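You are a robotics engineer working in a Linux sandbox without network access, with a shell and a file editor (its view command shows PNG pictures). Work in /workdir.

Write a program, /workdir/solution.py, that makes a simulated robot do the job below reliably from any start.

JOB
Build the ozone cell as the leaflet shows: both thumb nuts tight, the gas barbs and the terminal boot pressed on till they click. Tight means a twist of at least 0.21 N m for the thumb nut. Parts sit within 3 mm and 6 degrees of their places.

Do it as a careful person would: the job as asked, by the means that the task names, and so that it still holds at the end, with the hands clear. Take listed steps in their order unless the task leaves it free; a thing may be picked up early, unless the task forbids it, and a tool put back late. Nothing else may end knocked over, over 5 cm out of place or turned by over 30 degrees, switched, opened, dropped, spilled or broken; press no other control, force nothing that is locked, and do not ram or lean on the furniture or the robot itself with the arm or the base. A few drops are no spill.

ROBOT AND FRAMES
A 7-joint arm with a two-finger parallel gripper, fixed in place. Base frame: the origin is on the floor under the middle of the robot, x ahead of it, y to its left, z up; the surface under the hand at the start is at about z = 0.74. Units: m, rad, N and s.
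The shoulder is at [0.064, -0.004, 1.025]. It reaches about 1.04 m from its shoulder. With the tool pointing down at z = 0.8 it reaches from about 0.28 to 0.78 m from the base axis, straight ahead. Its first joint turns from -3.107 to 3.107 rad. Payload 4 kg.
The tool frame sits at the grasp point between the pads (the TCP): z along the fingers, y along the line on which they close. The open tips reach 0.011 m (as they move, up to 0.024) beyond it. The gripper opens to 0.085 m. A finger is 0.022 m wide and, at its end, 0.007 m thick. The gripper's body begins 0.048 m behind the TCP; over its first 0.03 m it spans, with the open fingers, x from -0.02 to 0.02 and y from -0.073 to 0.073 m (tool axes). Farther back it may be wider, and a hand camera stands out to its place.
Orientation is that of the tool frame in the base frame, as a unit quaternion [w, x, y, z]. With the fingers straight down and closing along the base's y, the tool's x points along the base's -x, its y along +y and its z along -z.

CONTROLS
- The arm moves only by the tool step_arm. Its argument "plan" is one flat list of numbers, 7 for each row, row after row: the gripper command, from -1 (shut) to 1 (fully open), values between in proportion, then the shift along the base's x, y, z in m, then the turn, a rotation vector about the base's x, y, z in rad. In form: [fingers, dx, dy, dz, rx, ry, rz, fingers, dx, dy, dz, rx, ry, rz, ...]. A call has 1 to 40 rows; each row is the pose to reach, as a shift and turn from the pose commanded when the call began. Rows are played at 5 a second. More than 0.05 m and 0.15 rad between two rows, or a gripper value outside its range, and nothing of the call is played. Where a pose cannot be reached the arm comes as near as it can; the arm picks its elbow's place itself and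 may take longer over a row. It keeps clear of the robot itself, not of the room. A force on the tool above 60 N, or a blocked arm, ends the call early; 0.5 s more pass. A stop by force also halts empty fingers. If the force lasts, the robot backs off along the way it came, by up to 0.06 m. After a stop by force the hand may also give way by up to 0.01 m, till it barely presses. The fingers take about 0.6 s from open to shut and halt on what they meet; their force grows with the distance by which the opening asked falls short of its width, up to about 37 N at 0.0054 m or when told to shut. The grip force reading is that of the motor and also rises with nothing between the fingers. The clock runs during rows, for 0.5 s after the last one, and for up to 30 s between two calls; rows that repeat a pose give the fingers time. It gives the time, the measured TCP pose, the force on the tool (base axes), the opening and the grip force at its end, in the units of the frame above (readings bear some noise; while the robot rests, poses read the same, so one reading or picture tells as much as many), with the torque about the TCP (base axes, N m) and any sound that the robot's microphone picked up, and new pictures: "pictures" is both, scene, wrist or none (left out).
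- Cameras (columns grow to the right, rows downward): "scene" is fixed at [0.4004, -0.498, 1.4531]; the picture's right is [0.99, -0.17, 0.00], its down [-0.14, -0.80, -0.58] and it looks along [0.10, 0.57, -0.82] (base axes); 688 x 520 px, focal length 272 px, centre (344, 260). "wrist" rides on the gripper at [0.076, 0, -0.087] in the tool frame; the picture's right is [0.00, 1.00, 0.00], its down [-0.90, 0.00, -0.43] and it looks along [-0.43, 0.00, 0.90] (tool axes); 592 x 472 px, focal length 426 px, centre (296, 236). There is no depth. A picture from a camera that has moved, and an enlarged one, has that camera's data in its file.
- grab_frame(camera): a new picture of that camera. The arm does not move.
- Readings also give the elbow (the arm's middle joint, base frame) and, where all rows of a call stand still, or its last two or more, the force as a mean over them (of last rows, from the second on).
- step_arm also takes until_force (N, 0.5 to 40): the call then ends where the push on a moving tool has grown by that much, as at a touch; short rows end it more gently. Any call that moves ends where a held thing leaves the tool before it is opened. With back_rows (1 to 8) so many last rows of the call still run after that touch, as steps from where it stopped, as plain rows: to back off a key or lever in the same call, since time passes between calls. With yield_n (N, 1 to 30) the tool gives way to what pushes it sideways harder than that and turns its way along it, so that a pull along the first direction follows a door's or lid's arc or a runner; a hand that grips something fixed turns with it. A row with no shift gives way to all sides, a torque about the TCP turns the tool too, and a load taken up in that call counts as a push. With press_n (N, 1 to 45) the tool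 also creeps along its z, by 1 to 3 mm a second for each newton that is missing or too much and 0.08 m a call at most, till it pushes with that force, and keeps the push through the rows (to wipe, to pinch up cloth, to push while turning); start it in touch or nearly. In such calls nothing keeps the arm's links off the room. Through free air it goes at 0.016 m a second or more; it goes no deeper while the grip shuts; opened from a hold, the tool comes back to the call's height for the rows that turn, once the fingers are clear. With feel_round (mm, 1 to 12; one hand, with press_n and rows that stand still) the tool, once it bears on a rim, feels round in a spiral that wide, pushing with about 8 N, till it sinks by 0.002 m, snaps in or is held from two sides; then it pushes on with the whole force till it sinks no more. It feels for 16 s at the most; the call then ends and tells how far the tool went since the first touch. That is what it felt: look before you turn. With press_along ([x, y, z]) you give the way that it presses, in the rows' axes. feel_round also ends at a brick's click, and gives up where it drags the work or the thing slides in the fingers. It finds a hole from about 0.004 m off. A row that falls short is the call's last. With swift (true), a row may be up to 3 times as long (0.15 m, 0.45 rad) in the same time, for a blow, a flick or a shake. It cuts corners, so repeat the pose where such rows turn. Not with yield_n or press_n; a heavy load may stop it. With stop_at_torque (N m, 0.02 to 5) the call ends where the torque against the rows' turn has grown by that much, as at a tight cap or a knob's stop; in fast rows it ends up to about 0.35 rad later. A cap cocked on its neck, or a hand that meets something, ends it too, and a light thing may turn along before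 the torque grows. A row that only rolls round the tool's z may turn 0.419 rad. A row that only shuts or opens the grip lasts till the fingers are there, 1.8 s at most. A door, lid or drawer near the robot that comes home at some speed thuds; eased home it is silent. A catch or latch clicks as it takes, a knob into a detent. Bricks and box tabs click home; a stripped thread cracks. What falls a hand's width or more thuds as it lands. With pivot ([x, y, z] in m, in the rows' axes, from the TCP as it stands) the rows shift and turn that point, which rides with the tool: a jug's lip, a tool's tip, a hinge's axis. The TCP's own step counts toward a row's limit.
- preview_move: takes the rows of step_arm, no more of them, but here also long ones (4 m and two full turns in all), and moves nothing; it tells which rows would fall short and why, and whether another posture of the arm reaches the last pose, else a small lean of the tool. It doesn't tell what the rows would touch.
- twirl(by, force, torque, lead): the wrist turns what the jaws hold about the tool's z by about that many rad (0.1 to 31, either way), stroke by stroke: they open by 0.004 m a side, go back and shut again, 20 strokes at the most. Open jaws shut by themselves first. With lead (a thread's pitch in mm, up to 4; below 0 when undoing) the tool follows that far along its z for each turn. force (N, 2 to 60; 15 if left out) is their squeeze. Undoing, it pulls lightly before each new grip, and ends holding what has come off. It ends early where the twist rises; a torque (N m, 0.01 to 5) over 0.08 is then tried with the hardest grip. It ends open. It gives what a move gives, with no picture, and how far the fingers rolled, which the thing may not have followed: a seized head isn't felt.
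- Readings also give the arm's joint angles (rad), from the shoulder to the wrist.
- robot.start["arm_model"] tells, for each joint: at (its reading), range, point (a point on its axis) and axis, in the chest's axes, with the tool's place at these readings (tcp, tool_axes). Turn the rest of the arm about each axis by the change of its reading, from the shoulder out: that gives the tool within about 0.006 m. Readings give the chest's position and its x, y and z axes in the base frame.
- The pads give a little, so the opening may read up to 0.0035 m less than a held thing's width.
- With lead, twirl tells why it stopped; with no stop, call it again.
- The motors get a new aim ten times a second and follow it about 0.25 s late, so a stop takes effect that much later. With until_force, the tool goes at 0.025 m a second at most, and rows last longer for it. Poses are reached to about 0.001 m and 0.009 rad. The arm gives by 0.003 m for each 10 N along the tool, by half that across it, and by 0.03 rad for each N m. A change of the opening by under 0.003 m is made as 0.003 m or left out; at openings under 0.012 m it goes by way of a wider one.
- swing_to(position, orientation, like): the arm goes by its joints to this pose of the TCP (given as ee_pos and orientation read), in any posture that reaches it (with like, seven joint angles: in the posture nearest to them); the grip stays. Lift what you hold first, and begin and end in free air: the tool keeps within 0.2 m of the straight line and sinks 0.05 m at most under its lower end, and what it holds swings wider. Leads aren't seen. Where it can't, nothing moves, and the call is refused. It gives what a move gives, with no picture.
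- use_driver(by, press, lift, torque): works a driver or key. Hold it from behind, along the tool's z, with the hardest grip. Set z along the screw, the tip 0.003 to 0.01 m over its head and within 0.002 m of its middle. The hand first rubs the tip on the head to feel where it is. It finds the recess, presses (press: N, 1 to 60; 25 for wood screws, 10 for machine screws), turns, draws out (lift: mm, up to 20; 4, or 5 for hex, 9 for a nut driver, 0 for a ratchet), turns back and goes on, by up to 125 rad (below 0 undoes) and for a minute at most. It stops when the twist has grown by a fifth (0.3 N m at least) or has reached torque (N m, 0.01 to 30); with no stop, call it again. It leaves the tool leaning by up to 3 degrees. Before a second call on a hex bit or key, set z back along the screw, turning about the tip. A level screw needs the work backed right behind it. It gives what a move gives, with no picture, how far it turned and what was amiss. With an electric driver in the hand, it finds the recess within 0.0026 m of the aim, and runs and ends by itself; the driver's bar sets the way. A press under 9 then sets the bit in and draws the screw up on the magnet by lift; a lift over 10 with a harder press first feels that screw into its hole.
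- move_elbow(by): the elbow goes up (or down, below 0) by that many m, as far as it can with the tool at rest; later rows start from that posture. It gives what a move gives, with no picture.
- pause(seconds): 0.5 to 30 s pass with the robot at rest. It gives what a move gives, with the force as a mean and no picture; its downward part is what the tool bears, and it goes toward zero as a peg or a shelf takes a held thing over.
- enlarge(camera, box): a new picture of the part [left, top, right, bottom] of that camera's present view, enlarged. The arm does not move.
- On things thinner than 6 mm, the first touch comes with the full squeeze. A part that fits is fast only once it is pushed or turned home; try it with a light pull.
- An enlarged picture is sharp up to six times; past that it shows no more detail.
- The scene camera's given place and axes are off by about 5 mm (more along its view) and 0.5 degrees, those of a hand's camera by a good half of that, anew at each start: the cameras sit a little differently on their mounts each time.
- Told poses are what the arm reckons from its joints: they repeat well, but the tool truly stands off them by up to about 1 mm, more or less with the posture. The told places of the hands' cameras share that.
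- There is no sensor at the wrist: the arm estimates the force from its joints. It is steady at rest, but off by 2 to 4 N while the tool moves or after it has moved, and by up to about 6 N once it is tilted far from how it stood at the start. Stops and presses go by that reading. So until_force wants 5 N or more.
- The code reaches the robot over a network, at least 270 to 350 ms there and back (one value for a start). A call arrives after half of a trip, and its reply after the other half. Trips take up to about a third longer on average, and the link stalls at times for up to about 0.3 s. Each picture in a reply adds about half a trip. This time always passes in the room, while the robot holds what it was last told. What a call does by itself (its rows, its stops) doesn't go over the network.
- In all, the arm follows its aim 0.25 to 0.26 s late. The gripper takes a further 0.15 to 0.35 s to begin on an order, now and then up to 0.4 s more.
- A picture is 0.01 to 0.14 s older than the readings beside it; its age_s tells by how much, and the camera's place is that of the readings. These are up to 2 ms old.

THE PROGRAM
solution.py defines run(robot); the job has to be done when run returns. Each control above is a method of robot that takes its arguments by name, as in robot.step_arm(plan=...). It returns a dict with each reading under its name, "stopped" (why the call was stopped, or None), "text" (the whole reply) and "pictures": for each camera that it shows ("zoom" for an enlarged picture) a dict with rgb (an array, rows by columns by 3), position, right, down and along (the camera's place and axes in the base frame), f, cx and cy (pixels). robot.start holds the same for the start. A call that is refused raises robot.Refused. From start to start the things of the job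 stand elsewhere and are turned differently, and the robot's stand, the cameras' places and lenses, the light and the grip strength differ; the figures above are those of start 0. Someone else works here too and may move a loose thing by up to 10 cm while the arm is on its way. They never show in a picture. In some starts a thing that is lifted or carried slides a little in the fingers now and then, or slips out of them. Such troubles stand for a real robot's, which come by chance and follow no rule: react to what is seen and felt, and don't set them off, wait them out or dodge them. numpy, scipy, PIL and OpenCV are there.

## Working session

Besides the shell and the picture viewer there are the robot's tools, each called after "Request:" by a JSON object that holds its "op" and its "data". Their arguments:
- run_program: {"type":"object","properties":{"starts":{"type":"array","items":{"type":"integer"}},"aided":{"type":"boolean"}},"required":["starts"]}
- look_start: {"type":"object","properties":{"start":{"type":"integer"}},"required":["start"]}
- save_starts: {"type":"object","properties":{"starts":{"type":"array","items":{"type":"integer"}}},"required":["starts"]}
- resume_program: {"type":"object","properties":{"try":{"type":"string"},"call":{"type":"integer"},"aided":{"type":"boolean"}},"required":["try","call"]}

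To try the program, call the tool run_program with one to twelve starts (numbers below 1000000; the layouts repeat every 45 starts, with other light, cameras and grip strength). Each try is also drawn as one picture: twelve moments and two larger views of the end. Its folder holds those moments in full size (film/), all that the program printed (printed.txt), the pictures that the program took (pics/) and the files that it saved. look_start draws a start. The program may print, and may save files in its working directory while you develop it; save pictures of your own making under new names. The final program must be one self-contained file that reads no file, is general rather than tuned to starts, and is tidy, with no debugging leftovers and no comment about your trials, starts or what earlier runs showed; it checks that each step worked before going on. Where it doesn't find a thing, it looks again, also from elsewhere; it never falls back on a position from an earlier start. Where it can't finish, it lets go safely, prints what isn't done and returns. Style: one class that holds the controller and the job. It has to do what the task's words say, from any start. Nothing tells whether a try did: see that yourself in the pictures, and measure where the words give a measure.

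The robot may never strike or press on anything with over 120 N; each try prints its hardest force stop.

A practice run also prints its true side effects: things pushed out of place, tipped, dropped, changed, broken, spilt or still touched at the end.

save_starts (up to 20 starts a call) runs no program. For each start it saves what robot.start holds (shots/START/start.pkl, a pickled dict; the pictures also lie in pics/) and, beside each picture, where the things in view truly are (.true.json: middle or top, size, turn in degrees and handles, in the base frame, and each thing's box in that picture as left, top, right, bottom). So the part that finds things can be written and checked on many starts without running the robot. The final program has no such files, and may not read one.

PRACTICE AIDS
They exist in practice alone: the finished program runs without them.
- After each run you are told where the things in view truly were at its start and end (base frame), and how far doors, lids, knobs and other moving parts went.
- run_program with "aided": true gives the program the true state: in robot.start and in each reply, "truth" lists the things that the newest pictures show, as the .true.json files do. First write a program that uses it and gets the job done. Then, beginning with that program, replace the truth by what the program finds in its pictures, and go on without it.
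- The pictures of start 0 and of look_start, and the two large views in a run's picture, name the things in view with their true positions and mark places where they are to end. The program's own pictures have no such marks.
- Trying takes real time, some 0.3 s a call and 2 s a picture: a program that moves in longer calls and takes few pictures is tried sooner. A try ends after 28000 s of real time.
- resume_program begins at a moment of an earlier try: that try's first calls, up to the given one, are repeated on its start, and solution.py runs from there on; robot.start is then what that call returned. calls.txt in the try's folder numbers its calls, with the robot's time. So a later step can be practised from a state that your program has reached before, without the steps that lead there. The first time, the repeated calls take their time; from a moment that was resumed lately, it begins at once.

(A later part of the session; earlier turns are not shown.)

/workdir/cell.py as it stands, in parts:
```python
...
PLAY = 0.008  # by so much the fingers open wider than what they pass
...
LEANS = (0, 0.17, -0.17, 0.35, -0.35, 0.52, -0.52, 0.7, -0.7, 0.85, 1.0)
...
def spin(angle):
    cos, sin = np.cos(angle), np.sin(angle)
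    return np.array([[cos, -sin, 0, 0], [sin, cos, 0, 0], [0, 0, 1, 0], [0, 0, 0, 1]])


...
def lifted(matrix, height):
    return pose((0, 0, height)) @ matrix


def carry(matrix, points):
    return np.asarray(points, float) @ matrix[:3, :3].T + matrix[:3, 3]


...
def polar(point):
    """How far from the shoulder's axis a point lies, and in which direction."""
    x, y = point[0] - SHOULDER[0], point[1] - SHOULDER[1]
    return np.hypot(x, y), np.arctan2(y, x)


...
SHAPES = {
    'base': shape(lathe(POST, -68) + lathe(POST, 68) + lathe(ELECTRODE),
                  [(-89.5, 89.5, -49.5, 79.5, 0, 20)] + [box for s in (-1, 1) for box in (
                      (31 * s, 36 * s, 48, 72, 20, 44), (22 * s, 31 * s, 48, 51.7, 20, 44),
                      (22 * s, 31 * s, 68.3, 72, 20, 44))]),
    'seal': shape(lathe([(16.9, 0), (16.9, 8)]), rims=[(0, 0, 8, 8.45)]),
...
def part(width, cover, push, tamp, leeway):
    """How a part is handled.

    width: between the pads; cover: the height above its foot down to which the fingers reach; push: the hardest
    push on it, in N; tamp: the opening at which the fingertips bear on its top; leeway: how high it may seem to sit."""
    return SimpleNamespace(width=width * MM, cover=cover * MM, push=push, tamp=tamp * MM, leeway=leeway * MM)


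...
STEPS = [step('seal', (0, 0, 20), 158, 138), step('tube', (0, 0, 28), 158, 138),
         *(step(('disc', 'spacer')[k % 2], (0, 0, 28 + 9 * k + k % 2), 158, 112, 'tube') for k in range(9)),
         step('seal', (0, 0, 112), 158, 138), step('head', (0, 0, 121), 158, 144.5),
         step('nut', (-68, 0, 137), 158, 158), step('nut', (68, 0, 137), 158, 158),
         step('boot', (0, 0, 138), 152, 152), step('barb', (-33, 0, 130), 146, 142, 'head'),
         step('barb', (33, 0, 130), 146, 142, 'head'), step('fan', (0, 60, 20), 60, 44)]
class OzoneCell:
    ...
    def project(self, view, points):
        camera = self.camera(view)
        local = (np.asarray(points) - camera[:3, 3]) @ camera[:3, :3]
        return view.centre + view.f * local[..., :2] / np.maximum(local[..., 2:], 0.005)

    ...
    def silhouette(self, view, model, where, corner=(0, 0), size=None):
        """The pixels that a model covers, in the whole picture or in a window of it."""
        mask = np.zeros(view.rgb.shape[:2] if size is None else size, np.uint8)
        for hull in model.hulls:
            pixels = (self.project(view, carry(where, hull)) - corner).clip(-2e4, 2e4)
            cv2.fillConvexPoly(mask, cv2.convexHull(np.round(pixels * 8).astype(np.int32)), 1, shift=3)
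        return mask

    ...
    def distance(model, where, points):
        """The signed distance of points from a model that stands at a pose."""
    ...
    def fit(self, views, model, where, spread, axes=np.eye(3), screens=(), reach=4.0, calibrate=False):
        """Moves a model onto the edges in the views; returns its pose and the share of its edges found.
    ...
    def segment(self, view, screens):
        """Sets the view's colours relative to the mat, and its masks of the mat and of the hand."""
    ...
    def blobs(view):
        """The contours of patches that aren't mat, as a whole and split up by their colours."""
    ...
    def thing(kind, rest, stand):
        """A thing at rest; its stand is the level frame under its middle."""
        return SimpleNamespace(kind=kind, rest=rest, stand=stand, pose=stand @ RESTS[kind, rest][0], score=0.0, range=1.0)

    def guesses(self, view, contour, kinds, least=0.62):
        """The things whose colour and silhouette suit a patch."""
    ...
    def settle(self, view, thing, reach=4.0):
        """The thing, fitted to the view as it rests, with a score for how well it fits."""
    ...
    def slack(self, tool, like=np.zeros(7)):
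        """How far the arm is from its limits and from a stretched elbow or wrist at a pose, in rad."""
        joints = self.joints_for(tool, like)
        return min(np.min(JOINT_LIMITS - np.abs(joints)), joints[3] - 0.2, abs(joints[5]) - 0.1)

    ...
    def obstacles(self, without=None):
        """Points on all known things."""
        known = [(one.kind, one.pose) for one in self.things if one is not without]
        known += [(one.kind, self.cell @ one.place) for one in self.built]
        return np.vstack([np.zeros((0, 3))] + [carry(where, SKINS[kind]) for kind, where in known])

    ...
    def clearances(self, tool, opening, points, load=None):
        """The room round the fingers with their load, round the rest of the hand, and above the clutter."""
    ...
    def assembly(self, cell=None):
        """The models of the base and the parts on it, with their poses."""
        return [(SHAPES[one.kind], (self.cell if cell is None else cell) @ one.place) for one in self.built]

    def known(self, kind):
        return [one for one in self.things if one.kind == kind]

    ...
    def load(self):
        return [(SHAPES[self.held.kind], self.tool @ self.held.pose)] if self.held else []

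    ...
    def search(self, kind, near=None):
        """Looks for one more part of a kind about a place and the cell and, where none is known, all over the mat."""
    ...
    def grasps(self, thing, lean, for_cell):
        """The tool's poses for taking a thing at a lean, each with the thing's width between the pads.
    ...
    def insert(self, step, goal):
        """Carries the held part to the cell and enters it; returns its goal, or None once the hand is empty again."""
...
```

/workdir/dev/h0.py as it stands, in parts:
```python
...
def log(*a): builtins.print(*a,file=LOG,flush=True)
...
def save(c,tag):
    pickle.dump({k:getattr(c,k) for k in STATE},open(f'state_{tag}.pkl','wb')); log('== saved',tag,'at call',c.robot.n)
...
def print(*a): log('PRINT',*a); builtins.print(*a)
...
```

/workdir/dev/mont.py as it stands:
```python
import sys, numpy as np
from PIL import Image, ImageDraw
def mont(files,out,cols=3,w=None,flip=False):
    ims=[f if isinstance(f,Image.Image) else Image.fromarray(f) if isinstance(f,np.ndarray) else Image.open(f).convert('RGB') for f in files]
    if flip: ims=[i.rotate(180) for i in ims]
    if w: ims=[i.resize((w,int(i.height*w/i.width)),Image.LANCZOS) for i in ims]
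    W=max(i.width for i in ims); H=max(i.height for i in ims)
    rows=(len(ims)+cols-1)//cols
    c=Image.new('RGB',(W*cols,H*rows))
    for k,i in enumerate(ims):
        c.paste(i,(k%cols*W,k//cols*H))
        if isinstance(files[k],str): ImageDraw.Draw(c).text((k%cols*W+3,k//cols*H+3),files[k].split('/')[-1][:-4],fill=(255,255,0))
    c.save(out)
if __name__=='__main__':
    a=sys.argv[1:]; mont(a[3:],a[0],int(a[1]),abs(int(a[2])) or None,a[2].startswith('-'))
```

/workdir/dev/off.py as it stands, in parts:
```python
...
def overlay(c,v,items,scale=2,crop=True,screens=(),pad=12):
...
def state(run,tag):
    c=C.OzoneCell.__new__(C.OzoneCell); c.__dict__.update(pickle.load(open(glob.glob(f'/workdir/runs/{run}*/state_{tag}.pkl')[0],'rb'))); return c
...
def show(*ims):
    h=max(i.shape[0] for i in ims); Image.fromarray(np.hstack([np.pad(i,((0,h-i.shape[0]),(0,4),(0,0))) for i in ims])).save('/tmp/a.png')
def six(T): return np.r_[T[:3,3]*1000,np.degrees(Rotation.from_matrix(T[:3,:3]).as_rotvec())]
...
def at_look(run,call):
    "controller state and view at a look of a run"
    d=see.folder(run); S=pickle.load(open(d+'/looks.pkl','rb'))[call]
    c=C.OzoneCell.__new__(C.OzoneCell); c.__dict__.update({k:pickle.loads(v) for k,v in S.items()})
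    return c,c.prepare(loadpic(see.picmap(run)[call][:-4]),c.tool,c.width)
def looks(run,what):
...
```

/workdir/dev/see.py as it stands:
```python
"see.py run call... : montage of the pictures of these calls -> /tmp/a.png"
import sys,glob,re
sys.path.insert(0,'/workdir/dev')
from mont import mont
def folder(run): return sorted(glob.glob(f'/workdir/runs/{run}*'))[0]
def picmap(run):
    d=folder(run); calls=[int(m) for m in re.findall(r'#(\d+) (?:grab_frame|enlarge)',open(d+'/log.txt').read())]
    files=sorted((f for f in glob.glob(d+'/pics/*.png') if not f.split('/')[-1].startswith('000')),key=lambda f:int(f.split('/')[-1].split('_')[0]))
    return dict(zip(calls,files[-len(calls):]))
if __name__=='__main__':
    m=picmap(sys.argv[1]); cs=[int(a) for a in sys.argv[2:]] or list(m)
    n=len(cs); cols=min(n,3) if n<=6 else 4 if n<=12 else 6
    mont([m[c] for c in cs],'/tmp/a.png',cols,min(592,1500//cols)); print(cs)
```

View /tmp/a.png

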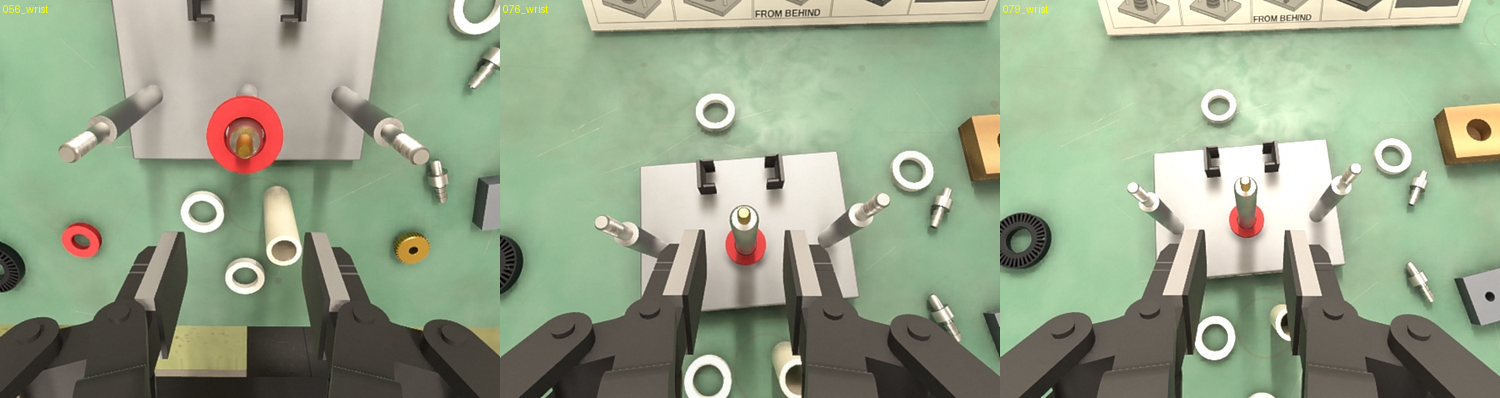

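```bash
cd /workdir && sed -n 247,282p runs/025_start12/log.txt | cut -c1-150; sed -n 99p runs/025_start12/calls.txt | cut -c1-400; cat > /tmp/r.py <<'EOF'
import sys; sys.path.insert(0,'/workdir/dev')
from off import *
ims=[]
for run,call in (('025_start12',59),('025_start4',59),('025_start5',looks('025_start5','rise')[2][1])):
    c,v=at_look(run,call); goal=c.cell@STEPS[0].place
    where,s=c.fit([v],SHAPES['base'],c.cell,(0.0006,0.0006,0.0004,0.001,0.001,0.003),reach=3); print(run,'base',six(where)-six(c.cell),s)
    for h in (0,0.004,0.008):
        w,s=c.fit([v],SHAPES['seal'],lifted(goal,h),(0.0004,0.0004,0.002,0.01,0.01,0.004),screens=c.assembly(),reach=3); print(h,six(w)[:3]-six(goal)[:3],round(s,2))
    ims.append(overlay(c,v,[('seal',goal)],scale=5,screens=c.assembly()))
show(*ims)
EOF
python3 /tmp/r.py
```

```text
tamping (seal T[567.5  82.8 760.1] 0.103) -> (T[558.7  83.6 793.3] 0) 0.5s
   #94 step_arm 1r  t 190.1 [535.9  82.2 943.2] F [ 2. -1. -1.] w 0.0284 0.1   
   #95 swing_to   t 196.1 [527.8  86.1 951.4] F [ 2. -1.  0.] w 0.0284 0.1   
   #96 step_arm 1r  t 197.1 [557.9  82.8 950.3] F [-2.  1.  1.] w 0.0284 0.3   
   #97 step_arm 2r {'until_force': 8} t 199.9 [557.3  82.6 902.6] F [1. 0. 1.] w 0.0284 0.1   
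   #98 step_arm 1r  t 201.4 [557.4  82.7 902.5] F [ 1. -0.  1.] w 0.0205 0.1   
   #99 step_arm 3r {'until_force': 30.0} t 205.0 [557.5  83.6 850.7] F [-0. -1.  3.] w 0.0205 0.0 stopped in row 2: the force on the tool passed its l
   #100 step_arm 1r  t 206.0 [557.8  83.6 850.6] F [-2. -1. 10.] w 0.0205 0.0   
   #101 step_arm 1r  t 207.0 [557.7  83.6 850.4] F [-5. -1. 17.] w 0.0205 0.1   
   #102 step_arm 1r  t 208.0 [557.8  83.4 848.2] F [-6. -2. 20.] w 0.0209 0.6   
   #103 step_arm 1r  t 209.0 [557.7  83.7 845.9] F [-7. -1. 23.] w 0.0209 1.5   
   #104 step_arm 1r  t 210.1 [557.8  83.4 839.7] F [-5. -1. 20.] w 0.0209 0.9   
   #105 step_arm 1r  t 211.1 [557.8  83.6 837.5] F [-8. -2. 23.] w 0.0209 0.8   
   #106 step_arm 1r  t 212.1 [557.6  83.9 834.3] F [-8. -1. 23.] w 0.0209 0.6   
   #107 step_arm 1r  t 213.1 [557.6  83.6 828.7] F [-7. -1. 21.] w 0.0209 0.9   
   #108 step_arm 1r  t 214.2 [557.6  83.8 825.9] F [-6. -1. 21.] w 0.0209 0.9   
   #109 step_arm 1r  t 215.2 [558.   83.7 821.7] F [-6. -2. 22.] w 0.0209 1.2   
   #110 step_arm 1r  t 216.2 [558.   83.6 815.9] F [-7. -2. 20.] w 0.0209 0.2   
   #111 step_arm 1r  t 217.2 [558.2  83.8 812.5] F [-6. -2. 19.] w 0.0209 1.7   
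   #112 step_arm 1r  t 218.3 [558.   83.7 809.9] F [-8. -2. 23.] w 0.0209 1.3   
   #113 step_arm 1r  t 219.3 [558.2  83.7 805.8] F [-7. -0. 21.] w 0.0209 1.7   
   #114 step_arm 1r  t 220.6 [557.   83.7 802.5] F [-0. -0.  1.] w 0.0205 0.0 stopped in row 1: the force on the tool passed its limit at 60 N (the re
   #115 step_arm 1r  t 221.6 [558.1  83.8 802.1] F [-2. -0.  8.] w 0.0205 0.2   
   #116 step_arm 1r  t 222.6 [557.9  83.8 802. ] F [-5. -1. 15.] w 0.0205 0.5   
   #117 step_arm 1r  t 223.6 [557.8  83.8 801.9] F [-8. -2. 23.] w 0.0205 0.6   
   #118 step_arm 1r  t 224.7 [557.7  83.9 801.7] F [-10.  -2.  30.] w 0.0209 1.1   
   #119 step_arm 1r  t 225.7 [557.7  84.  801.6] F [-12.  -3.  37.] w 0.0209 2.1   
   #120 step_arm 1r  t 227.7 [557.8  84.2 801.8] F [-16.  -3.  46.] w 0.0158 23.0   
   #121 step_arm 1r  t 228.9 [558.4  83.5 802.2] F [ 0. -2.  2.] w 0.0187 0.2 stopped in row 1: the held thing left the tool; the commanded pose is no
push (T[558.7  83.6 793.3] 42) -> None 0.1s
   #122 step_arm 1r  t 229.9 [557.8  83.8 806.1] F [ 1. -1. -2.] w 0.0191 0.1   
   #123 step_arm 1r  t 231.3 [558.1  83.7 806.4] F [ 1. -1. -2.] w 0.0281 0.0   
tamp (seal T[558.7  83.6 793.3] 0.103 0) -> None 0.1s
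   #124 step_arm 4r  t 233.2 [557.9  83.7 951.7] F [-0.  1. -2.] w 0.0281 0.0   
   #125 swing_to   t 234.7 [527.3  85.7 952. ] F [ 3. -0. -1.] w 0.0281 0.1   
   #126 grab_frame
99 205.0 s step_arm
025_start12 base [0.33 1.16 0.02 0.01 0.01 0.11] 0.7034962251976346
0 [-0.01  0.05 -0.  ] 0.17
0.004 [0.   0.1  4.08] 0.23
0.008 [-0.01  0.11  8.11] 0.24
025_start4 base [ 0.87  0.25  0.1  -0.   -0.   -0.01] 0.7541388244898671
0 [ 0.29 -0.04  0.95] 0.74
0.004 [ 0.02 -0.07  3.51] 0.74
0.008 [ 0.27 -0.08  8.25] 0.63
025_start5 base [ 0.75 -0.65  0.16  0.   -0.02  0.06] 0.7890365265419729
0 [0.14 0.03 0.14] 0.34
0.004 [0.53 0.23 4.3 ] 0.5
0.008 [0.46 0.23 8.64] 0.54
```

View /tmp/a.png

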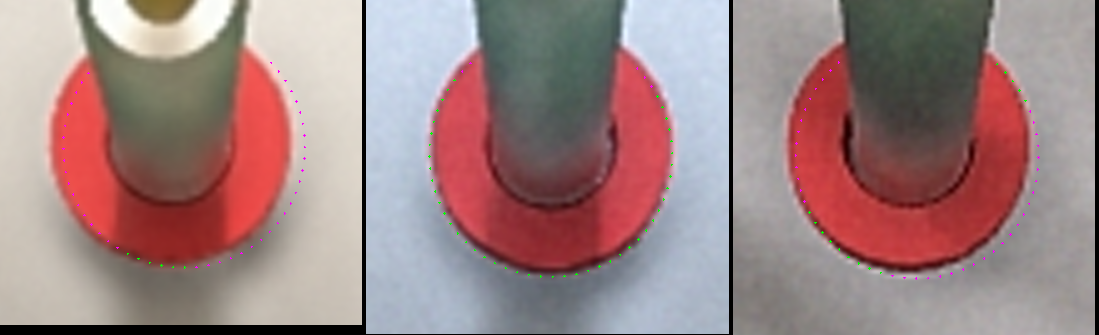

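```bash
cd /workdir && python3 dev/sum.py 025 | grep -E "#####|TAKEFAIL|UNCONF|RECOVER|FIND_CELL" | cut -c1-260; cat > dev/part.sh <<'EOF'
#!/bin/bash
# part.sh run step : log of one step without the fits
awk -v s="==== step $2 " 'index($0,"==== step")==1{f=(index($0,s)==1)} f' /workdir/runs/$1/log.txt | grep -v "seek\|fit \[\|^== saved" | cut -c1-${3:-170}
EOF
chmod +x dev/part.sh; dev/part.sh 025_start3 0 | awk '/^tamping/{g=1} g' | sed -n 5,14p; dev/part.sh 025_start0 10 | head -24
```

```text
##### 025_start0
10 disc: L0 TAKEFAIL UNCONF scan scan scan scan scan scan SEARCH L0 di.8 S.82 ba.76 tu.87 . rise=-0.0
11 seal: SLIP L0 TAKEFAIL SLIP <thud> L0 TAKEFAIL UNCONF scan scan scan scan scan scan SEARCH L0 TAKEFAIL SLIP L0 se.69 S.69 ba.78 . rise=13.6 SLIP TAMP rise=1.1
##### 025_start1
15 boot: L10 TAKEFAIL UNCONF scan scan scan scan scan scan SEARCH L10 bo.29 S.83 ba.86 . <snap> rise=0.5
17 barb: LP0 PARK UNCONF SEARCH L10 ref ba.24 S.88 ba.88 he.91 . <snap> rise=0.6
##### 025_start12
0 seal: SLIP L0 se.69 S.77 ba.79 . rise=106.0 TAMP rise=None NOTTHERE FIND_CELL scan scan scan scan scan scan SEARCH L0 se.62 S.77 ba.78 . rise=103.0 STOP[in row 2: the force on the tool passed its limit] STOP[in row 1: the force on the tool passed its limit] 
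##### 025_start15
15 boot: L10 bo.57 S.81 ba.38 FIND_CELL bo.77 S.78 ba.62 . <snap> rise=0.3
##### 025_start3
5 spacer: L0 TAKEFAIL UNCONF scan scan scan scan scan scan SEARCH L0 sp.7 S.72 ba.72 tu.84 . rise=3.5
##### 025_start4
##### 025_start5
##### 025_start8
12 head: SLIP L10 SEARCH RECOVER L0 he.64 S.71 ba.7 . rise=0.5
15 boot: L10 bo.54 S.82 ba.22 ref FIND_CELL ref bo.8 S.81 ba.83 . <snap> rise=0.2
17 barb: scan scan! SEARCH UNCONF scan scan! SEARCH UNCONF scan scan! SEARCH UNCONF scan! SEARCH scan scan! SEARCH UNCONF scan scan scan! SEARCH scan scan! SEARCH UNCONF scan scan scan scan scan scan SEARCH LP20 PARK L10 ba.6 S.76 ba.93 he.86 . <snap> rise=0.4
   #47 step_arm 1r  t 110.0 [650.9 177.2 949.7] F [ 3. -1. -0.] w 0.0275 0.2   
   #48 step_arm 2r {'until_force': 8} t 112.5 [650.  178.2 908.3] F [ 3. -1.  0.] w 0.0275 0.0   
   #49 step_arm 1r  t 113.9 [649.8 178.2 909.4] F [ 2. -1.  0.] w 0.0196 0.0   
   #50 step_arm 3r {'until_force': 30.0} t 116.2 [650.3 177.7 901.7] F [ 1. -0.  2.] w 0.0201 0.1 stopped in row 1: FORCE;  
   #51 step_arm 1r  t 117.2 [650.4 177.9 901.5] F [-0. -2.  6.] w 0.0201 1.1   
   #52 step_arm 1r  t 118.2 [650.2 177.9 901.4] F [-3. -3. 12.] w 0.0201 1.3   
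   #53 step_arm 1r  t 119.3 [650.1 177.9 901.3] F [-5. -3. 17.] w 0.0201 1.0   
   #54 step_arm 1r  t 120.4 [649.9 177.9 900.7] F [-8. -4. 22.] w 0.0201 1.3   
   #55 step_arm 1r  t 121.4 [649.8 177.9 900.4] F [-10.  -4.  28.] w 0.0204 2.5   
   #56 step_arm 1r  t 122.4 [649.7 178.1 900.2] F [-12.  -5.  32.] w 0.0204 2.0   
==== step 10 disc
plan (disc/u[619. 217.]s1.62 disc) -> plan(0.18 rest=None lean=0) 0.2s
   #266 step_arm 1r  t 490.4 [583.1 -85.5 942.1] F [ 2. -2. -0.] w 0.064 0.1   
   #267 swing_to   t 493.1 [617.2 217.1 860.5] F [ 1. -0. -2.] w 0.0636 0.0   
   #268 grab_frame
observe  -> (disc/u[617. 216.]s1.88) 0.1s
confirm (disc/u[619. 217.]s1.62) -> disc/u[617. 216.]s1.88 0.1s
plan (disc/u[617. 216.]s1.88 disc) -> plan(0.18 rest=None lean=0) 0.2s
   #269 step_arm 5r  t 495.7 [616.2 216.5 772.2] F [ 1. -3.  2.] w 0.064 0.1   
   #270 step_arm 1r {'until_force': 8} t 497.1 [615.9 216.3 761.6] F [-0.  0. -0.] w 0.0636 0.0   
   #271 step_arm 1r  t 498.9 [616.7 215.6 763.7] F [-0. -1.  1.] w 0.0 27.9   
   #272 step_arm 1r  t 501.0 [616.6 215.8 763.7] F [ 0. -0. -1.] w 0.064 0.1   
   #273 step_arm 3r  t 502.4 [616.3 216.6 862. ] F [ 1. -2. -1.] w 0.064 0.0   
take (disc/u[617. 216.]s1.88 plan(0.18 rest=None lean=0)) -> False 0.0s
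plan (disc/u[617. 216.]s1.88 disc) -> plan(0.18 rest=None lean=0) 0.2s
   #274 step_arm 1r  t 503.7 [616.5 216.4 861.5] F [ 2. -3. -1.] w 0.064 0.0   
   #275 grab_frame
observe  -> (disc/u[533. 236.]s1.80) 0.1s
confirm (disc/u[617. 216.]s1.88) -> None 0.4s
   #276 step_arm 1r  t 506.1 [616.5 216.4 861.7] F [ 2. -3. -1.] w 0.0852 0.0   
   #277 swing_to   t 509.7 [ 585.8  204.7 1088.7] F [ 0. -3. -0.] w 0.0852 0.0   
   #278 grab_frame
observe  -> (disc/u[534. 236.]s1.73 nut/u[451.  63.]s1.72) 0.2s
scan (view disc) -> () 0.8s
```

```bash
cd /workdir && dev/part.sh 025_start0 11 150| grep -v "^scan\|^plan" | head -42; echo ......; dev/part.sh 025_start8 17 200 | grep "^scan.*barb/\|^confirm\|^search\|^observe.*barb\|^take\|^park"; grep -h "barb" runs/025_start8/log.txt | grep "^observe" | grep -o "barb/l\[[^]]*\]s[0-9.]*" | head -12 | tr '\n' ' '
```

```text
==== step 11 seal
   #307 step_arm 1r  t 563.7 [582.2 -85.1 939.6] F [ 1. -0. -0.] w 0.0424 0.0   
   #308 swing_to   t 567.9 [335.9 389.9 865.1] F [ 1. -1. -0.] w 0.0424 0.1   
   #309 grab_frame
observe  -> (seal/u[337. 389.]s1.86) 0.1s
confirm (seal/u[337. 390.]s1.83) -> seal/u[337. 389.]s1.86 0.1s
   #310 step_arm 5r  t 570.6 [335.6 389.  774.5] F [-0. -2. -1.] w 0.0424 0.0   
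   #311 step_arm 1r {'until_force': 8} t 571.9 [335.8 389.3 764.2] F [ 2. -1. -1.] w 0.0424 0.1   
   #312 step_arm 1r  t 573.3 [335.8 389.4 764.5] F [ 1. -1. -1.] w 0.0308 14.2   
   #313 step_arm 5r  t 574.5 [336.  389.7 801.2] F [-0.  0. -2.] w 0.0304 0.0 stopped in row 2: the held thing left the tool; the commanded pose is no
   #314 step_arm 1r  t 575.9 [336.  389.7 801.1] F [-1.  0. -3.] w 0.0424 0.1   
   #315 step_arm 2r  t 577.3 [335.  388.8 864.5] F [-0. -1. -1.] w 0.0424 0.1   
take (seal/u[337. 389.]s1.86 plan(0.19 rest=None lean=0)) -> False 0.0s
   #316 step_arm 1r  t 578.7 [335.  388.8 864.1] F [-0. -1. -1.] w 0.0424 0.1   
   #317 grab_frame
observe  -> (seal/u[337. 389.]s1.86) 0.1s
confirm (seal/u[337. 389.]s1.86) -> seal/u[337. 389.]s1.86 0.1s
   #318 step_arm 5r  t 581.5 [336.1 388.7 774.5] F [ 1.  0. -1.] w 0.0424 0.0   
   #319 step_arm 1r {'until_force': 8} t 582.7 [335.8 388.1 764.4] F [ 0. -1. -1.] w 0.0424 0.1   
   #320 step_arm 1r  t 585.4 [335.8 388.3 764.7] F [-1. -2.  0.] w 0.0296 2.8   
   #321 step_arm 5r  t 587.4 [335.8 388.5 864.9] F [ 0. -0. -2.] w 0.0296 0.0 stopped in row 5: the held thing left the tool; the commanded pose is no
   #322 step_arm 1r  t 588.8 [335.9 388.5 864.9] F [ 0. -0. -2.] w 0.0416 0.0   
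   #323 step_arm 1r  t 589.9 [335.8 388.5 864.9] F [ 0. -0. -1.] w 0.0416 0.1   
take (seal/u[337. 389.]s1.86 plan(0.19 rest=None lean=0)) -> False 0.0s
   #324 step_arm 1r  t 591.2 [335.9 388.5 864.9] F [ 0. -0. -1.] w 0.0416 0.1   
   #325 grab_frame
observe  -> (seal/u[306. 345.]s1.84) 0.1s
confirm (seal/u[337. 389.]s1.86) -> None 0.5s
   #326 step_arm 1r  t 594.2 [336.3 388.6 864.6] F [ 0. -1. -2.] w 0.0852 0.1   
   #327 swing_to   t 599.5 [ 317.6  362.4 1088.7] F [ 0. -3. -2.] w 0.0852 0.1   
   #328 grab_frame
observe  -> (seal/u[305. 345.]s1.93) 0.1s
   #329 swing_to   t 605.3 [ 578.1  -95.2 1088.8] F [ 1. -1.  2.] w 0.0852 0.1   
   #330 grab_frame
observe  -> (nut/u[452.  62.]s1.80 block/u[ 587. -319.]s1.57 barb/l[ 424. -172.]s1.22) 0.3s
   #331 swing_to   t 611.5 [ 207.8  333.8 1088.1] F [ 3. -2.  2.] w 0.0852 0.1   
   #332 grab_frame
observe  -> (seal/u[305. 345.]s1.90) 0.1s
   #333 swing_to   t 617.4 [ 506.8    8.2 1088. ] F [ 0. -1. -1.] w 0.0852 0.1   (array([ 0.28,  0.02,  0.27,  1.8 , -0.02,  0.88,  0.02]), array([ 0.
   #334 grab_frame
observe  -> (nut/u[451.  61.]s1.74) 0.2s
   #335 swing_to   t 621.2 [ 428.7  345.2 1087.6] F [-0. -2.  0.] w 0.0852 0.1   
......
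observe  -> (fan/u[ 461. -324.]s1.68 block/u[ 666. -282.]s1.60 barb/l[ 706. -330.]s1.29) 0.2s
scan (view barb) -> (barb/l[810.  60.]s1.24) 1.7s
search (barb [ 0.71 -0.33  0.74]) -> None 4.8s
confirm (barb/l[ 706. -330.]s1.29) -> barb/l[ 707. -329.]s1.33 0.5s
confirm (barb/l[810.  60.]s1.24) -> None 0.6s
scan (view barb) -> (barb/l[809.  60.]s1.24) 1.8s
search (barb [0.81 0.06 0.74]) -> None 4.3s
confirm (barb/l[809.  60.]s1.24) -> None 0.5s
scan (view barb) -> (barb/l[811.  39.]s1.27) 2.2s
search (barb [0.81 0.06 0.74]) -> None 5.0s
confirm (barb/l[811.  39.]s1.27) -> None 0.5s
scan (view barb) -> (barb/l[929. 344.]s1.34) 2.0s
search (barb [0.81 0.04 0.74]) -> None 2.2s
scan (view barb) -> (barb/l[810.  60.]s1.26) 1.7s
search (barb [0.93 0.34 0.75]) -> None 4.3s
confirm (barb/l[810.  60.]s1.26) -> None 0.5s
scan (view barb) -> (barb/l[897. 389.]s1.59) 2.6s
search (barb [0.81 0.06 0.74]) -> None 6.8s
scan (view barb) -> (barb/l[809.  66.]s1.24) 2.2s
search (barb [0.93 0.34 0.75]) -> None 4.7s
confirm (barb/l[809.  66.]s1.24) -> None 0.5s
observe  -> (barb/l[ 705. -329.]s1.24) 0.2s
observe  -> (block/u[ 659. -282.]s1.61 barb/l[ 705. -330.]s1.28) 0.2s
search (barb [0.81 0.07 0.74]) -> None 10.2s
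confirm (barb/l[ 707. -329.]s1.33) -> barb/l[ 707. -330.]s1.33 0.4s
take (barb/l[ 707. -330.]s1.33 plan(11.42 rest=lying lean=20)) -> True 0.0s
park (lying barb) -> None 0.3s
observe  -> (barb/l[ 431. -197.]s1.15) 0.2s
confirm (barb/l[ 429. -201.]s0.00) -> barb/l[ 431. -197.]s1.15 0.2s
take (barb/l[ 431. -197.]s1.15 plan(1.17 rest=None lean=10)) -> True 0.0s
barb/l[ 734. -263.]s1.29 barb/l[ 705. -330.]s1.34 barb/l[ 733. -266.]s1.33 barb/l[ 734. -265.]s1.33 barb/l[ 706. -330.]s1.27 barb/l[ 732. -265.]s1.22 barb/l[ 732. -264.]s1.37 barb/l[ 732. -264.]s1.36 barb/l[ 734. -264.]s1.46 barb/l[521. 135.]s1.37 barb/l[ 706. -330.]s1.29 barb/l[ 705. -329.]s1.24 
```

```bash
cd /workdir && grep -h -B1 "^see_cell.*False" runs/025_start15/log.txt runs/025_start8/log.txt | cut -c1-150; grep -h -A2 "==== step 1[5678]" /dev/null; for r in 0 1 3 8 15; do awk '/==== step 15/{f=1} f' runs/025_start$r/log.txt | grep "fit \['base'\]" | cut -c20-100; done; python3 - <<'EOF'
import json,glob
for f in glob.glob('/workdir/shots/8/pics/*scene*.true.json'):
    for t in json.load(open(f)):
        if 'barb' in str(t.get('name')) or 'block' in str(t.get('name')): print(t)
EOF
```

```text
      fit ['base'] d [ 0.39 -0.07 -0.06 -0.01  0.    0.05] 0.38
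see_cell (view boot) -> False 0.1s
--
      fit ['base'] d [ 0.09  0.3  -0.02 -0.    0.    0.01] 0.22
see_cell (view boot) -> False 0.1s
d [ 0.55  0.24  0.31  0.    0.01 -0.06] 0.62
d [-0.4   0.04  0.1  -0.01 -0.01 -0.02] 0.52
d [ 0.44 -0.02  0.27  0.01  0.01 -0.07] 0.65
d [-0.8  -0.26 -0.09 -0.    0.01  0.02] 0.63
d [-0.63 -0.5   0.    0.01 -0.01 -0.04] 0.86
d [-0.55  0.04  0.52  0.    0.01  0.15] 0.88
d [ 0.03  0.18 -0.07 -0.    0.    0.02] 0.88
d [ 0.15  0.85 -0.1   0.01 -0.    0.01] 0.6
d [ 0.69 -0.42  0.45 -0.01  0.    0.05] 0.86
d [-0.13  0.26  0.11 -0.   -0.    0.02] 0.77
d [-0.04 -0.23  0.08  0.   -0.   -0.01] 0.91
d [-0.35  0.71 -0.22  0.01  0.   -0.06] 0.66
d [ 0.09  0.3  -0.02 -0.    0.    0.01] 0.22
d [ 0.28  0.47 -0.09 -0.    0.    0.03] 0.83
d [-0.27  0.64  0.16 -0.   -0.    0.05] 0.78
d [ 0.34 -0.63  0.44 -0.    0.    0.03] 0.93
d [-0.7  -0.14  0.01 -0.    0.01 -0.04] 0.6
d [ 0.39 -0.07 -0.06 -0.01  0.    0.05] 0.38
d [ 0.17  0.6   0.43  0.    0.01 -0.07] 0.62
d [ 0.04 -0.74  0.16  0.    0.   -0.  ] 0.79
d [-0.11  0.45  0.21 -0.    0.   -0.01] 0.83
d [-1.07 -0.61  0.07 -0.    0.01 -0.01] 0.57Traceback (most recent call last):
  File "<stdin>", line 4, in <module>
AttributeError: 'str' object has no attribute 'get'
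```

```bash
cd /workdir && cat > /tmp/r.py <<'EOF'
import sys,time; sys.path.insert(0,'/workdir/dev')
from off import *
c=state('025_start8','step17'); c.tool=c.aim
print([(t.kind,six(t.stand)[[0,1,5]],round(t.score,2),round(t.range,2)) for t in c.things])
t=c.known('barb')[0]; pts=c.obstacles(t); print('gap',c.distance(SHAPES['barb'],t.pose,pts).min(), polar(t.stand[:3,3]))
for lean in LEANS:
    out=[]
    for tool,w in c.grasps(t,lean,False):
        out.append(f"{c.slack(tool):.2f}/{c.clearances(tool,w+PLAY,pts)[0]*1000:.0f}/{c.clearances(tool,w+PLAY,pts)[1]*1000:.0f}" if c.slack(tool)>0.05 else '-')
    print(lean,' '.join(out))
ims=[]
L=[x for x in looks('025_start8','confirm') if x[0]=='barb']; print(L)
for call in (L[2][1],L[3][1],L[-1][1]):
    c,v=at_look('025_start8',call); ims.append(overlay(c,v,[(t.kind,t.pose) for t in c.things],scale=1,crop=False))
show(*ims)
EOF
python3 /tmp/r.py; grep -h -A1 "until_force': 8" runs/025_start*/log.txt | grep "w 0.0[23][0-9]* " | awk '{print $(NF-1),$NF}' | head -0; python3 - <<'EOF'
import glob,re
for f in sorted(glob.glob('/workdir/runs/02[35]_*/log.txt')):
    L=open(f).readlines(); out=[]
    for i,l in enumerate(L):
        if l.startswith('take (seal'):
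            j=i
            while "until_force': 8" not in L[j]: j-=1
            out.append(' '.join(re.search(r' w 0\.0?(\S+ \S+)',x)[1]+('!' if 'left' in x else '') for x in L[j+1:i])+' -> '+l.split('-> ')[1][:1])
    print(f.split('/')[-2],' | '.join(out))
EOF
```

```text
[('fan', array([ 460.85, -324.43,  159.66]), np.float64(1.65), np.float64(0.25)), ('block', array([ 661.9 , -282.38,   90.92]), np.float64(1.44), np.float64(0.62)), ('barb', array([ 706.55, -329.43, -109.93]), 1.29, np.float64(0.22))]
gap 0.008742763 (np.float64(0.7256395996412331), np.float64(-0.47122768088534045))
0 0.09/-5/20 0.07/-5/20 0.11/-3/20 0.10/-2/20 - 0.16/-6/20 0.09/-5/20 0.11/-3/20 0.07/-5/20 - - -
0.17 0.18/-5/20 0.17/-5/20 0.18/-2/20 0.64/-4/20 0.61/-2/20 0.66/-6/20 - - - - - -
-0.17 - - - - - - 0.18/-5/20 0.18/-2/20 0.17/-5/20 0.05/-4/20 0.06/-6/20 0.05/-2/20
0.35 0.19/-4/20 0.20/-5/20 0.19/-3/20 0.51/-4/20 0.52/-1/20 0.50/-6/20 - - - - - -
-0.35 - - - - - - 0.19/-4/20 0.19/-3/20 0.20/-5/20 0.12/-4/20 0.12/-6/20 0.11/-1/20
0.52 0.16/-3/20 0.17/-5/20 0.14/-1/20 0.17/-6/20 0.18/-3/20 0.16/-5/20 - - - - - -
-0.52 - - - - - - 0.16/-3/20 0.14/-1/20 0.17/-5/20 0.17/-6/20 0.16/-5/20 0.18/-3/20
0.7 - 0.07/-5/20 - 0.05/-6/20 - 0.06/-5/20 - - - - - -
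-0.7 - - - - - - - - 0.07/-5/20 0.05/-6/20 0.06/-5/20 -
0.85 - - - 0.33/-5/17 0.32/-6/17 0.34/-5/17 - - - - - -
1.0 - - - 0.62/-5/8 0.61/-6/8 0.63/-6/8 - - - - - -
[('barb', 460), ('barb', 476), ('barb', 480), ('barb', 513), ('barb', 518), ('barb', 526), ('barb', 534), ('barb', 544), ('barb', 558), ('barb', 574), ('barb', 588)]
023_start0 304 5.2! 316 4.8 -> T | 312 9.0 312 8.6 -> T
023_start1 316 6.9 316 6.9 -> T | 32 5.6 32 6.1 -> T
023_start3 316 6.2 316 6.2 -> T | 32 5.3 32 4.7 -> T
023_start4 
025_start0 316 6.0! 312 6.8 312 6.7 -> T | 308 14.2 304 0.0! 424 0.1 424 0.1 -> F | 296 2.8 296 0.0! 416 0.0 416 0.1 -> F | 4 0.9 46 0.0 46 0.1 -> F | 32 7.5! 312 7.8 312 7.7 -> T
025_start1 316 6.4 316 6.5 -> T | 32 6.5 32 5.7 -> T
025_start12 328 6.2! 313 7.3 313 7.2 -> T | 313 6.4 313 7.2 -> T
025_start15 317 5.8 317 5.6 -> T | 314 4.7 314 4.9 -> T
025_start3 316 6.2 316 5.7 -> T | 32 5.0 32 5.5 -> T
025_start4 316 6.3 316 6.5 -> T
025_start5 317 6.2 317 5.9 -> T
025_start8 316 8.8 316 7.2 -> T | 324 5.4 324 5.8 -> T
```

View /tmp/a.png

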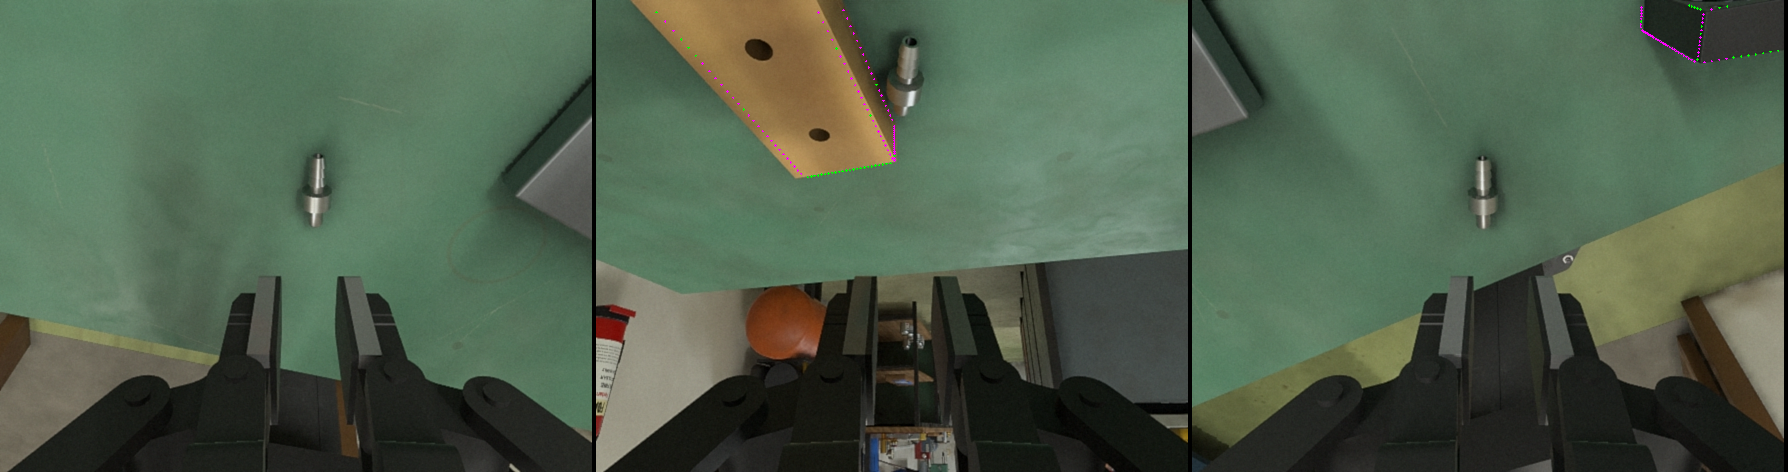

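```bash
cd /workdir && cat > dev/t_barb.py <<'EOF'
"all barb candidates in stored views: IoU, support, true?"
import sys,time; sys.path.insert(0,'/workdir/dev')
from off import *
rows=[]
for st in map(int,sys.argv[1:]):
    run=f'025_start{st}'; log=open(see.folder(run)+'/log.txt').read()
    true=[np.array([float(a),float(b)])/1000 for a,b in re.findall(r'take \(barb/l\[\s*(\S+)\s+(\S+?)\].*True',log)]
    c0=state(run,'step0'); calls=sorted(pickle.load(open(see.folder(run)+'/looks.pkl','rb')))
    use=calls[:11]+[k for kind,k in looks(run,'observe') if kind]
    for call in sorted(set(use)):
        c,v=at_look(run,call); c.mount=c0.mount; c.cell=c.cell if c.built else c0.cell; c.built=c.built or c0.built
        c.segment(v,c.assembly()+c.load()); best={}
        for con in c.blobs(v):
            for g in c.guesses(v,con,('barb',),0.4):
                f=c.settle(v,g); key=tuple(np.round(f.stand[:2,3]/0.03))
                if key not in best or f.score>best[key][0].score: best[key]=(f,g.score)
        for f,iou in best.values():
            d=min(np.linalg.norm(f.stand[:2,3]-t) for t in true)
            inside=c.silhouette(v,SHAPES['barb'],f.pose); ring=cv2.dilate(inside,np.ones((11,11)))>cv2.dilate(inside,np.ones((5,5)))
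            px=c.project(v,carry(f.pose,SHAPES['barb'].corners)); l,t=np.maximum(px.min(0)-8,0).astype(int); r,b=(px.max(0)+8).astype(int)
            if not inside.any(): continue
            rows.append(dict(st=st,call=call,true=d<0.008,iou=iou,sup=f.score-iou,range=f.range,ring=v.mat[ring].mean(),inside=1-v.mat[inside>0].mean(),std=v.tint[...,2][inside>0].std(),crop=v.rgb[t:b,l:r],mat=v.mat[t:b,l:r]))
pickle.dump(rows,open(f'/tmp/barb_{sys.argv[1]}.pkl','wb'))
EOF
export OMP_NUM_THREADS=1; python3 dev/t_barb.py 0 1 3 & python3 dev/t_barb.py 8 15; wait; python3 - <<'EOF'
import pickle,numpy as np,cv2
from PIL import Image
R=pickle.load(open('/tmp/barb_0.pkl','rb'))+pickle.load(open('/tmp/barb_8.pkl','rb'))
T=[r for r in R if r['true']]; F=[r for r in R if not r['true'] and r['ring']>0.5]
for n,X in (('true',T),('false',F)):
    print(n,len(X),{k:np.percentile([r[k] for r in X],[0,10,50,90,100]).round(2).tolist() for k in ('iou','sup','ring','inside','std')})
F.sort(key=lambda r:-r['iou']-r['sup']); T.sort(key=lambda r:r['iou']+r['sup'])
def tile(r):
    a=cv2.resize(r['crop'],(90,90)); m=cv2.resize(r['mat'].astype(np.uint8)*255,(90,90))[...,None].repeat(3,2); im=np.vstack([a,m]).copy()
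    cv2.putText(im,f"{r['iou']:.2f} {r['sup']:.2f}",(0,10),0,0.4,(255,255,0)); cv2.putText(im,f"{r['st']} {r['range']:.2f} {r['std']:.2f}",(0,100),0,0.4,(255,0,0)); return im
Image.fromarray(np.vstack([np.hstack([tile(r) for r in X[:16]]) for X in (T,T[-16:],F)])).save('/tmp/a.png')
EOF
```

```text
true 132 {'iou': [0.41, 0.52, 0.66, 0.77, 0.85], 'sup': [0.22, 0.42, 0.56, 0.67, 0.77], 'ring': [0.51, 0.69, 1.0, 1.0, 1.0], 'inside': [0.48, 0.65, 0.74, 0.82, 0.95], 'std': [0.19, 0.26, 0.33, 0.42, 0.48]}
false 143 {'iou': [0.4, 0.43, 0.52, 0.61, 0.77], 'sup': [0.13, 0.23, 0.32, 0.49, 0.85], 'ring': [0.51, 0.57, 0.72, 0.9, 1.0], 'inside': [0.18, 0.34, 0.63, 0.94, 1.0], 'std': [0.04, 0.16, 0.32, 0.4, 0.64]}
```

View /tmp/a.png

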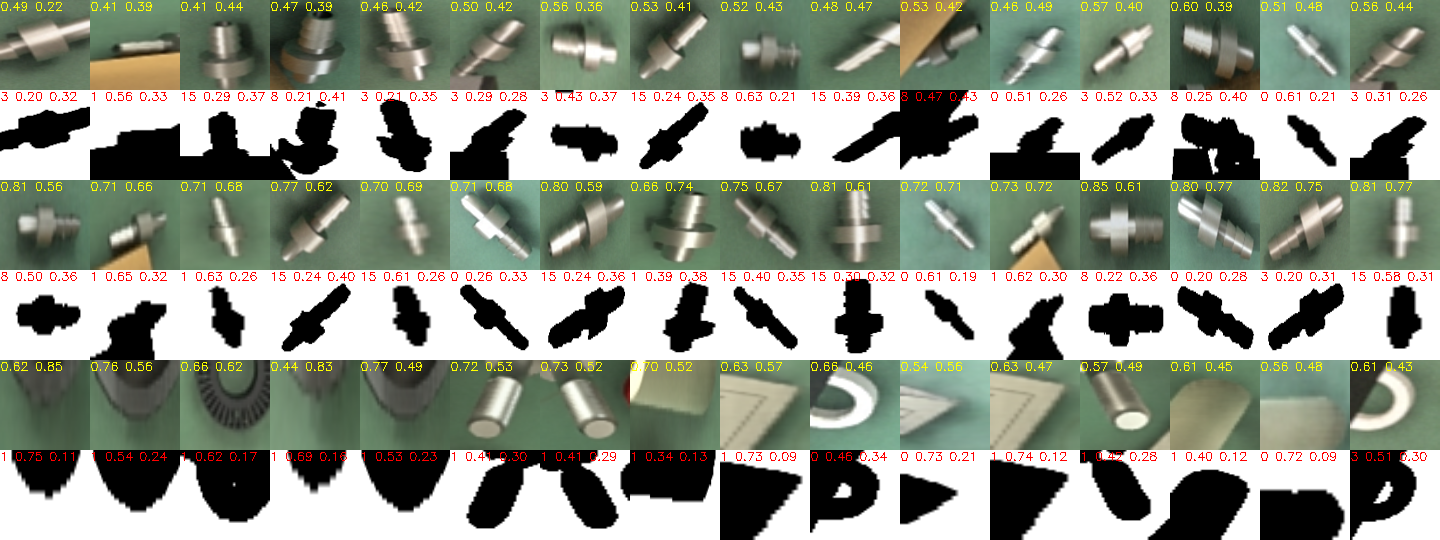

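```bash
cd /workdir && python3 - <<'EOF'
s=open('dev/t_barb.py').read()
s=s.replace("if not inside.any(): continue","""if not inside.any() or inside.sum()!=inside[4:-4,4:-4].sum(): continue
            fl=c.thing('barb','lying',f.stand@spin(np.pi)); fl=c.settle(v,fl)""").replace("iou=iou,","iou=iou,flip=fl.score,")
open('dev/t_barb.py','w').write(s)
EOF
export OMP_NUM_THREADS=1; python3 dev/t_barb.py 0 1 3 & python3 dev/t_barb.py 8 15; wait; python3 - <<'EOF'
import pickle,numpy as np,cv2
from PIL import Image
R=pickle.load(open('/tmp/barb_0.pkl','rb'))+pickle.load(open('/tmp/barb_8.pkl','rb'))
T=[r for r in R if r['true']]; F=[r for r in R if not r['true'] and r['ring']>0.5]
for n,X in (('true',T),('false',F)):
    print(n,len(X),{k:np.percentile([r[k] for r in X],[0,10,50,90,100]).round(2).tolist() for k in ('iou','sup','ring','inside','std')}, np.percentile([r['iou']+r['sup'] for r in X],[0,5,10,25,50,90,95,100]).round(2))
print('close',sorted((round(r['sup']-r['flip'],2),round(r['sup'],2),round(r['iou'],2),r['st'],r['call']) for r in T if r['range']<0.25))
F.sort(key=lambda r:-r['iou']-r['sup'])
def tile(r):
    a=cv2.resize(r['crop'],(90,90)); m=cv2.resize(r['mat'].astype(np.uint8)*255,(90,90))[...,None].repeat(3,2); im=np.vstack([a,m]).copy()
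    cv2.putText(im,f"{r['iou']:.2f} {r['sup']:.2f}",(0,10),0,0.4,(255,255,0)); cv2.putText(im,f"{r['st']} {r['range']:.2f} {r['std']:.2f}",(0,100),0,0.4,(255,0,0)); return im
Image.fromarray(np.hstack([tile(r) for r in F[:14]])).save('/tmp/a.png')
EOF
```

```text
true 125 {'iou': [0.41, 0.53, 0.66, 0.77, 0.85], 'sup': [0.36, 0.42, 0.56, 0.67, 0.77], 'ring': [0.51, 0.69, 1.0, 1.0, 1.0], 'inside': [0.58, 0.66, 0.75, 0.82, 0.95], 'std': [0.19, 0.26, 0.33, 0.42, 0.48]} [0.8  0.94 0.99 1.1  1.24 1.38 1.42 1.58]
false 105 {'iou': [0.4, 0.44, 0.52, 0.58, 0.73], 'sup': [0.17, 0.23, 0.31, 0.48, 0.62], 'ring': [0.51, 0.57, 0.69, 0.82, 0.93], 'inside': [0.22, 0.34, 0.63, 0.94, 1.0], 'std': [0.08, 0.19, 0.32, 0.41, 0.57]} [0.58 0.66 0.71 0.78 0.84 1.   1.05 1.28]
close [(np.float64(-0.4), np.float64(0.36), np.float64(0.68), 3, 133), (np.float64(-0.08), np.float64(0.4), np.float64(0.69), 3, 488), (np.float64(-0.04), np.float64(0.42), np.float64(0.46), 3, 488), (np.float64(-0.03), np.float64(0.38), np.float64(0.64), 3, 461), (np.float64(-0.02), np.float64(0.41), np.float64(0.61), 8, 574), (np.float64(0.03), np.float64(0.39), np.float64(0.6), 8, 460), (np.float64(0.03), np.float64(0.41), np.float64(0.53), 15, 377), (np.float64(0.03), np.float64(0.44), np.float64(0.71), 8, 588), (np.float64(0.03), np.float64(0.45), np.float64(0.6), 0, 496), (np.float64(0.04), np.float64(0.38), np.float64(0.69), 15, 188), (np.float64(0.04), np.float64(0.39), np.float64(0.47), 8, 513), (np.float64(0.1), np.float64(0.56), np.float64(0.77), 1, 294), (np.float64(0.12), np.float64(0.51), np.float64(0.79), 3, 488), (np.float64(0.12), np.float64(0.62), np.float64(0.73), 1, 463), (np.float64(0.13), np.float64(0.59), np.float64(0.76), 1, 414), (np.float64(0.15), np.float64(0.57), np.float64(0.74), 15, 444), (np.float64(0.15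), np.float64(0.59), np.float64(0.8), 15, 188), (np.float64(0.16), np.float64(0.62), np.float64(0.77), 15, 377), (np.float64(0.17), np.float64(0.55), np.float64(0.75), 1, 440), (np.float64(0.17), np.float64(0.59), np.float64(0.77), 15, 414), (np.float64(0.19), np.float64(0.64), np.float64(0.71), 3, 461), (np.float64(0.19), np.float64(0.68), np.float64(0.65), 0, 520), (np.float64(0.2), np.float64(0.64), np.float64(0.65), 0, 496), (np.float64(0.2), np.float64(0.66), np.float64(0.71), 8, 480), (np.float64(0.22), np.float64(0.69), np.float64(0.49), 8, 476), (np.float64(0.28), np.float64(0.61), np.float64(0.85), 8, 460), (np.float64(0.34), np.float64(0.75), np.float64(0.82), 3, 133), (np.float64(0.36), np.float64(0.77), np.float64(0.8), 0, 470)]
```

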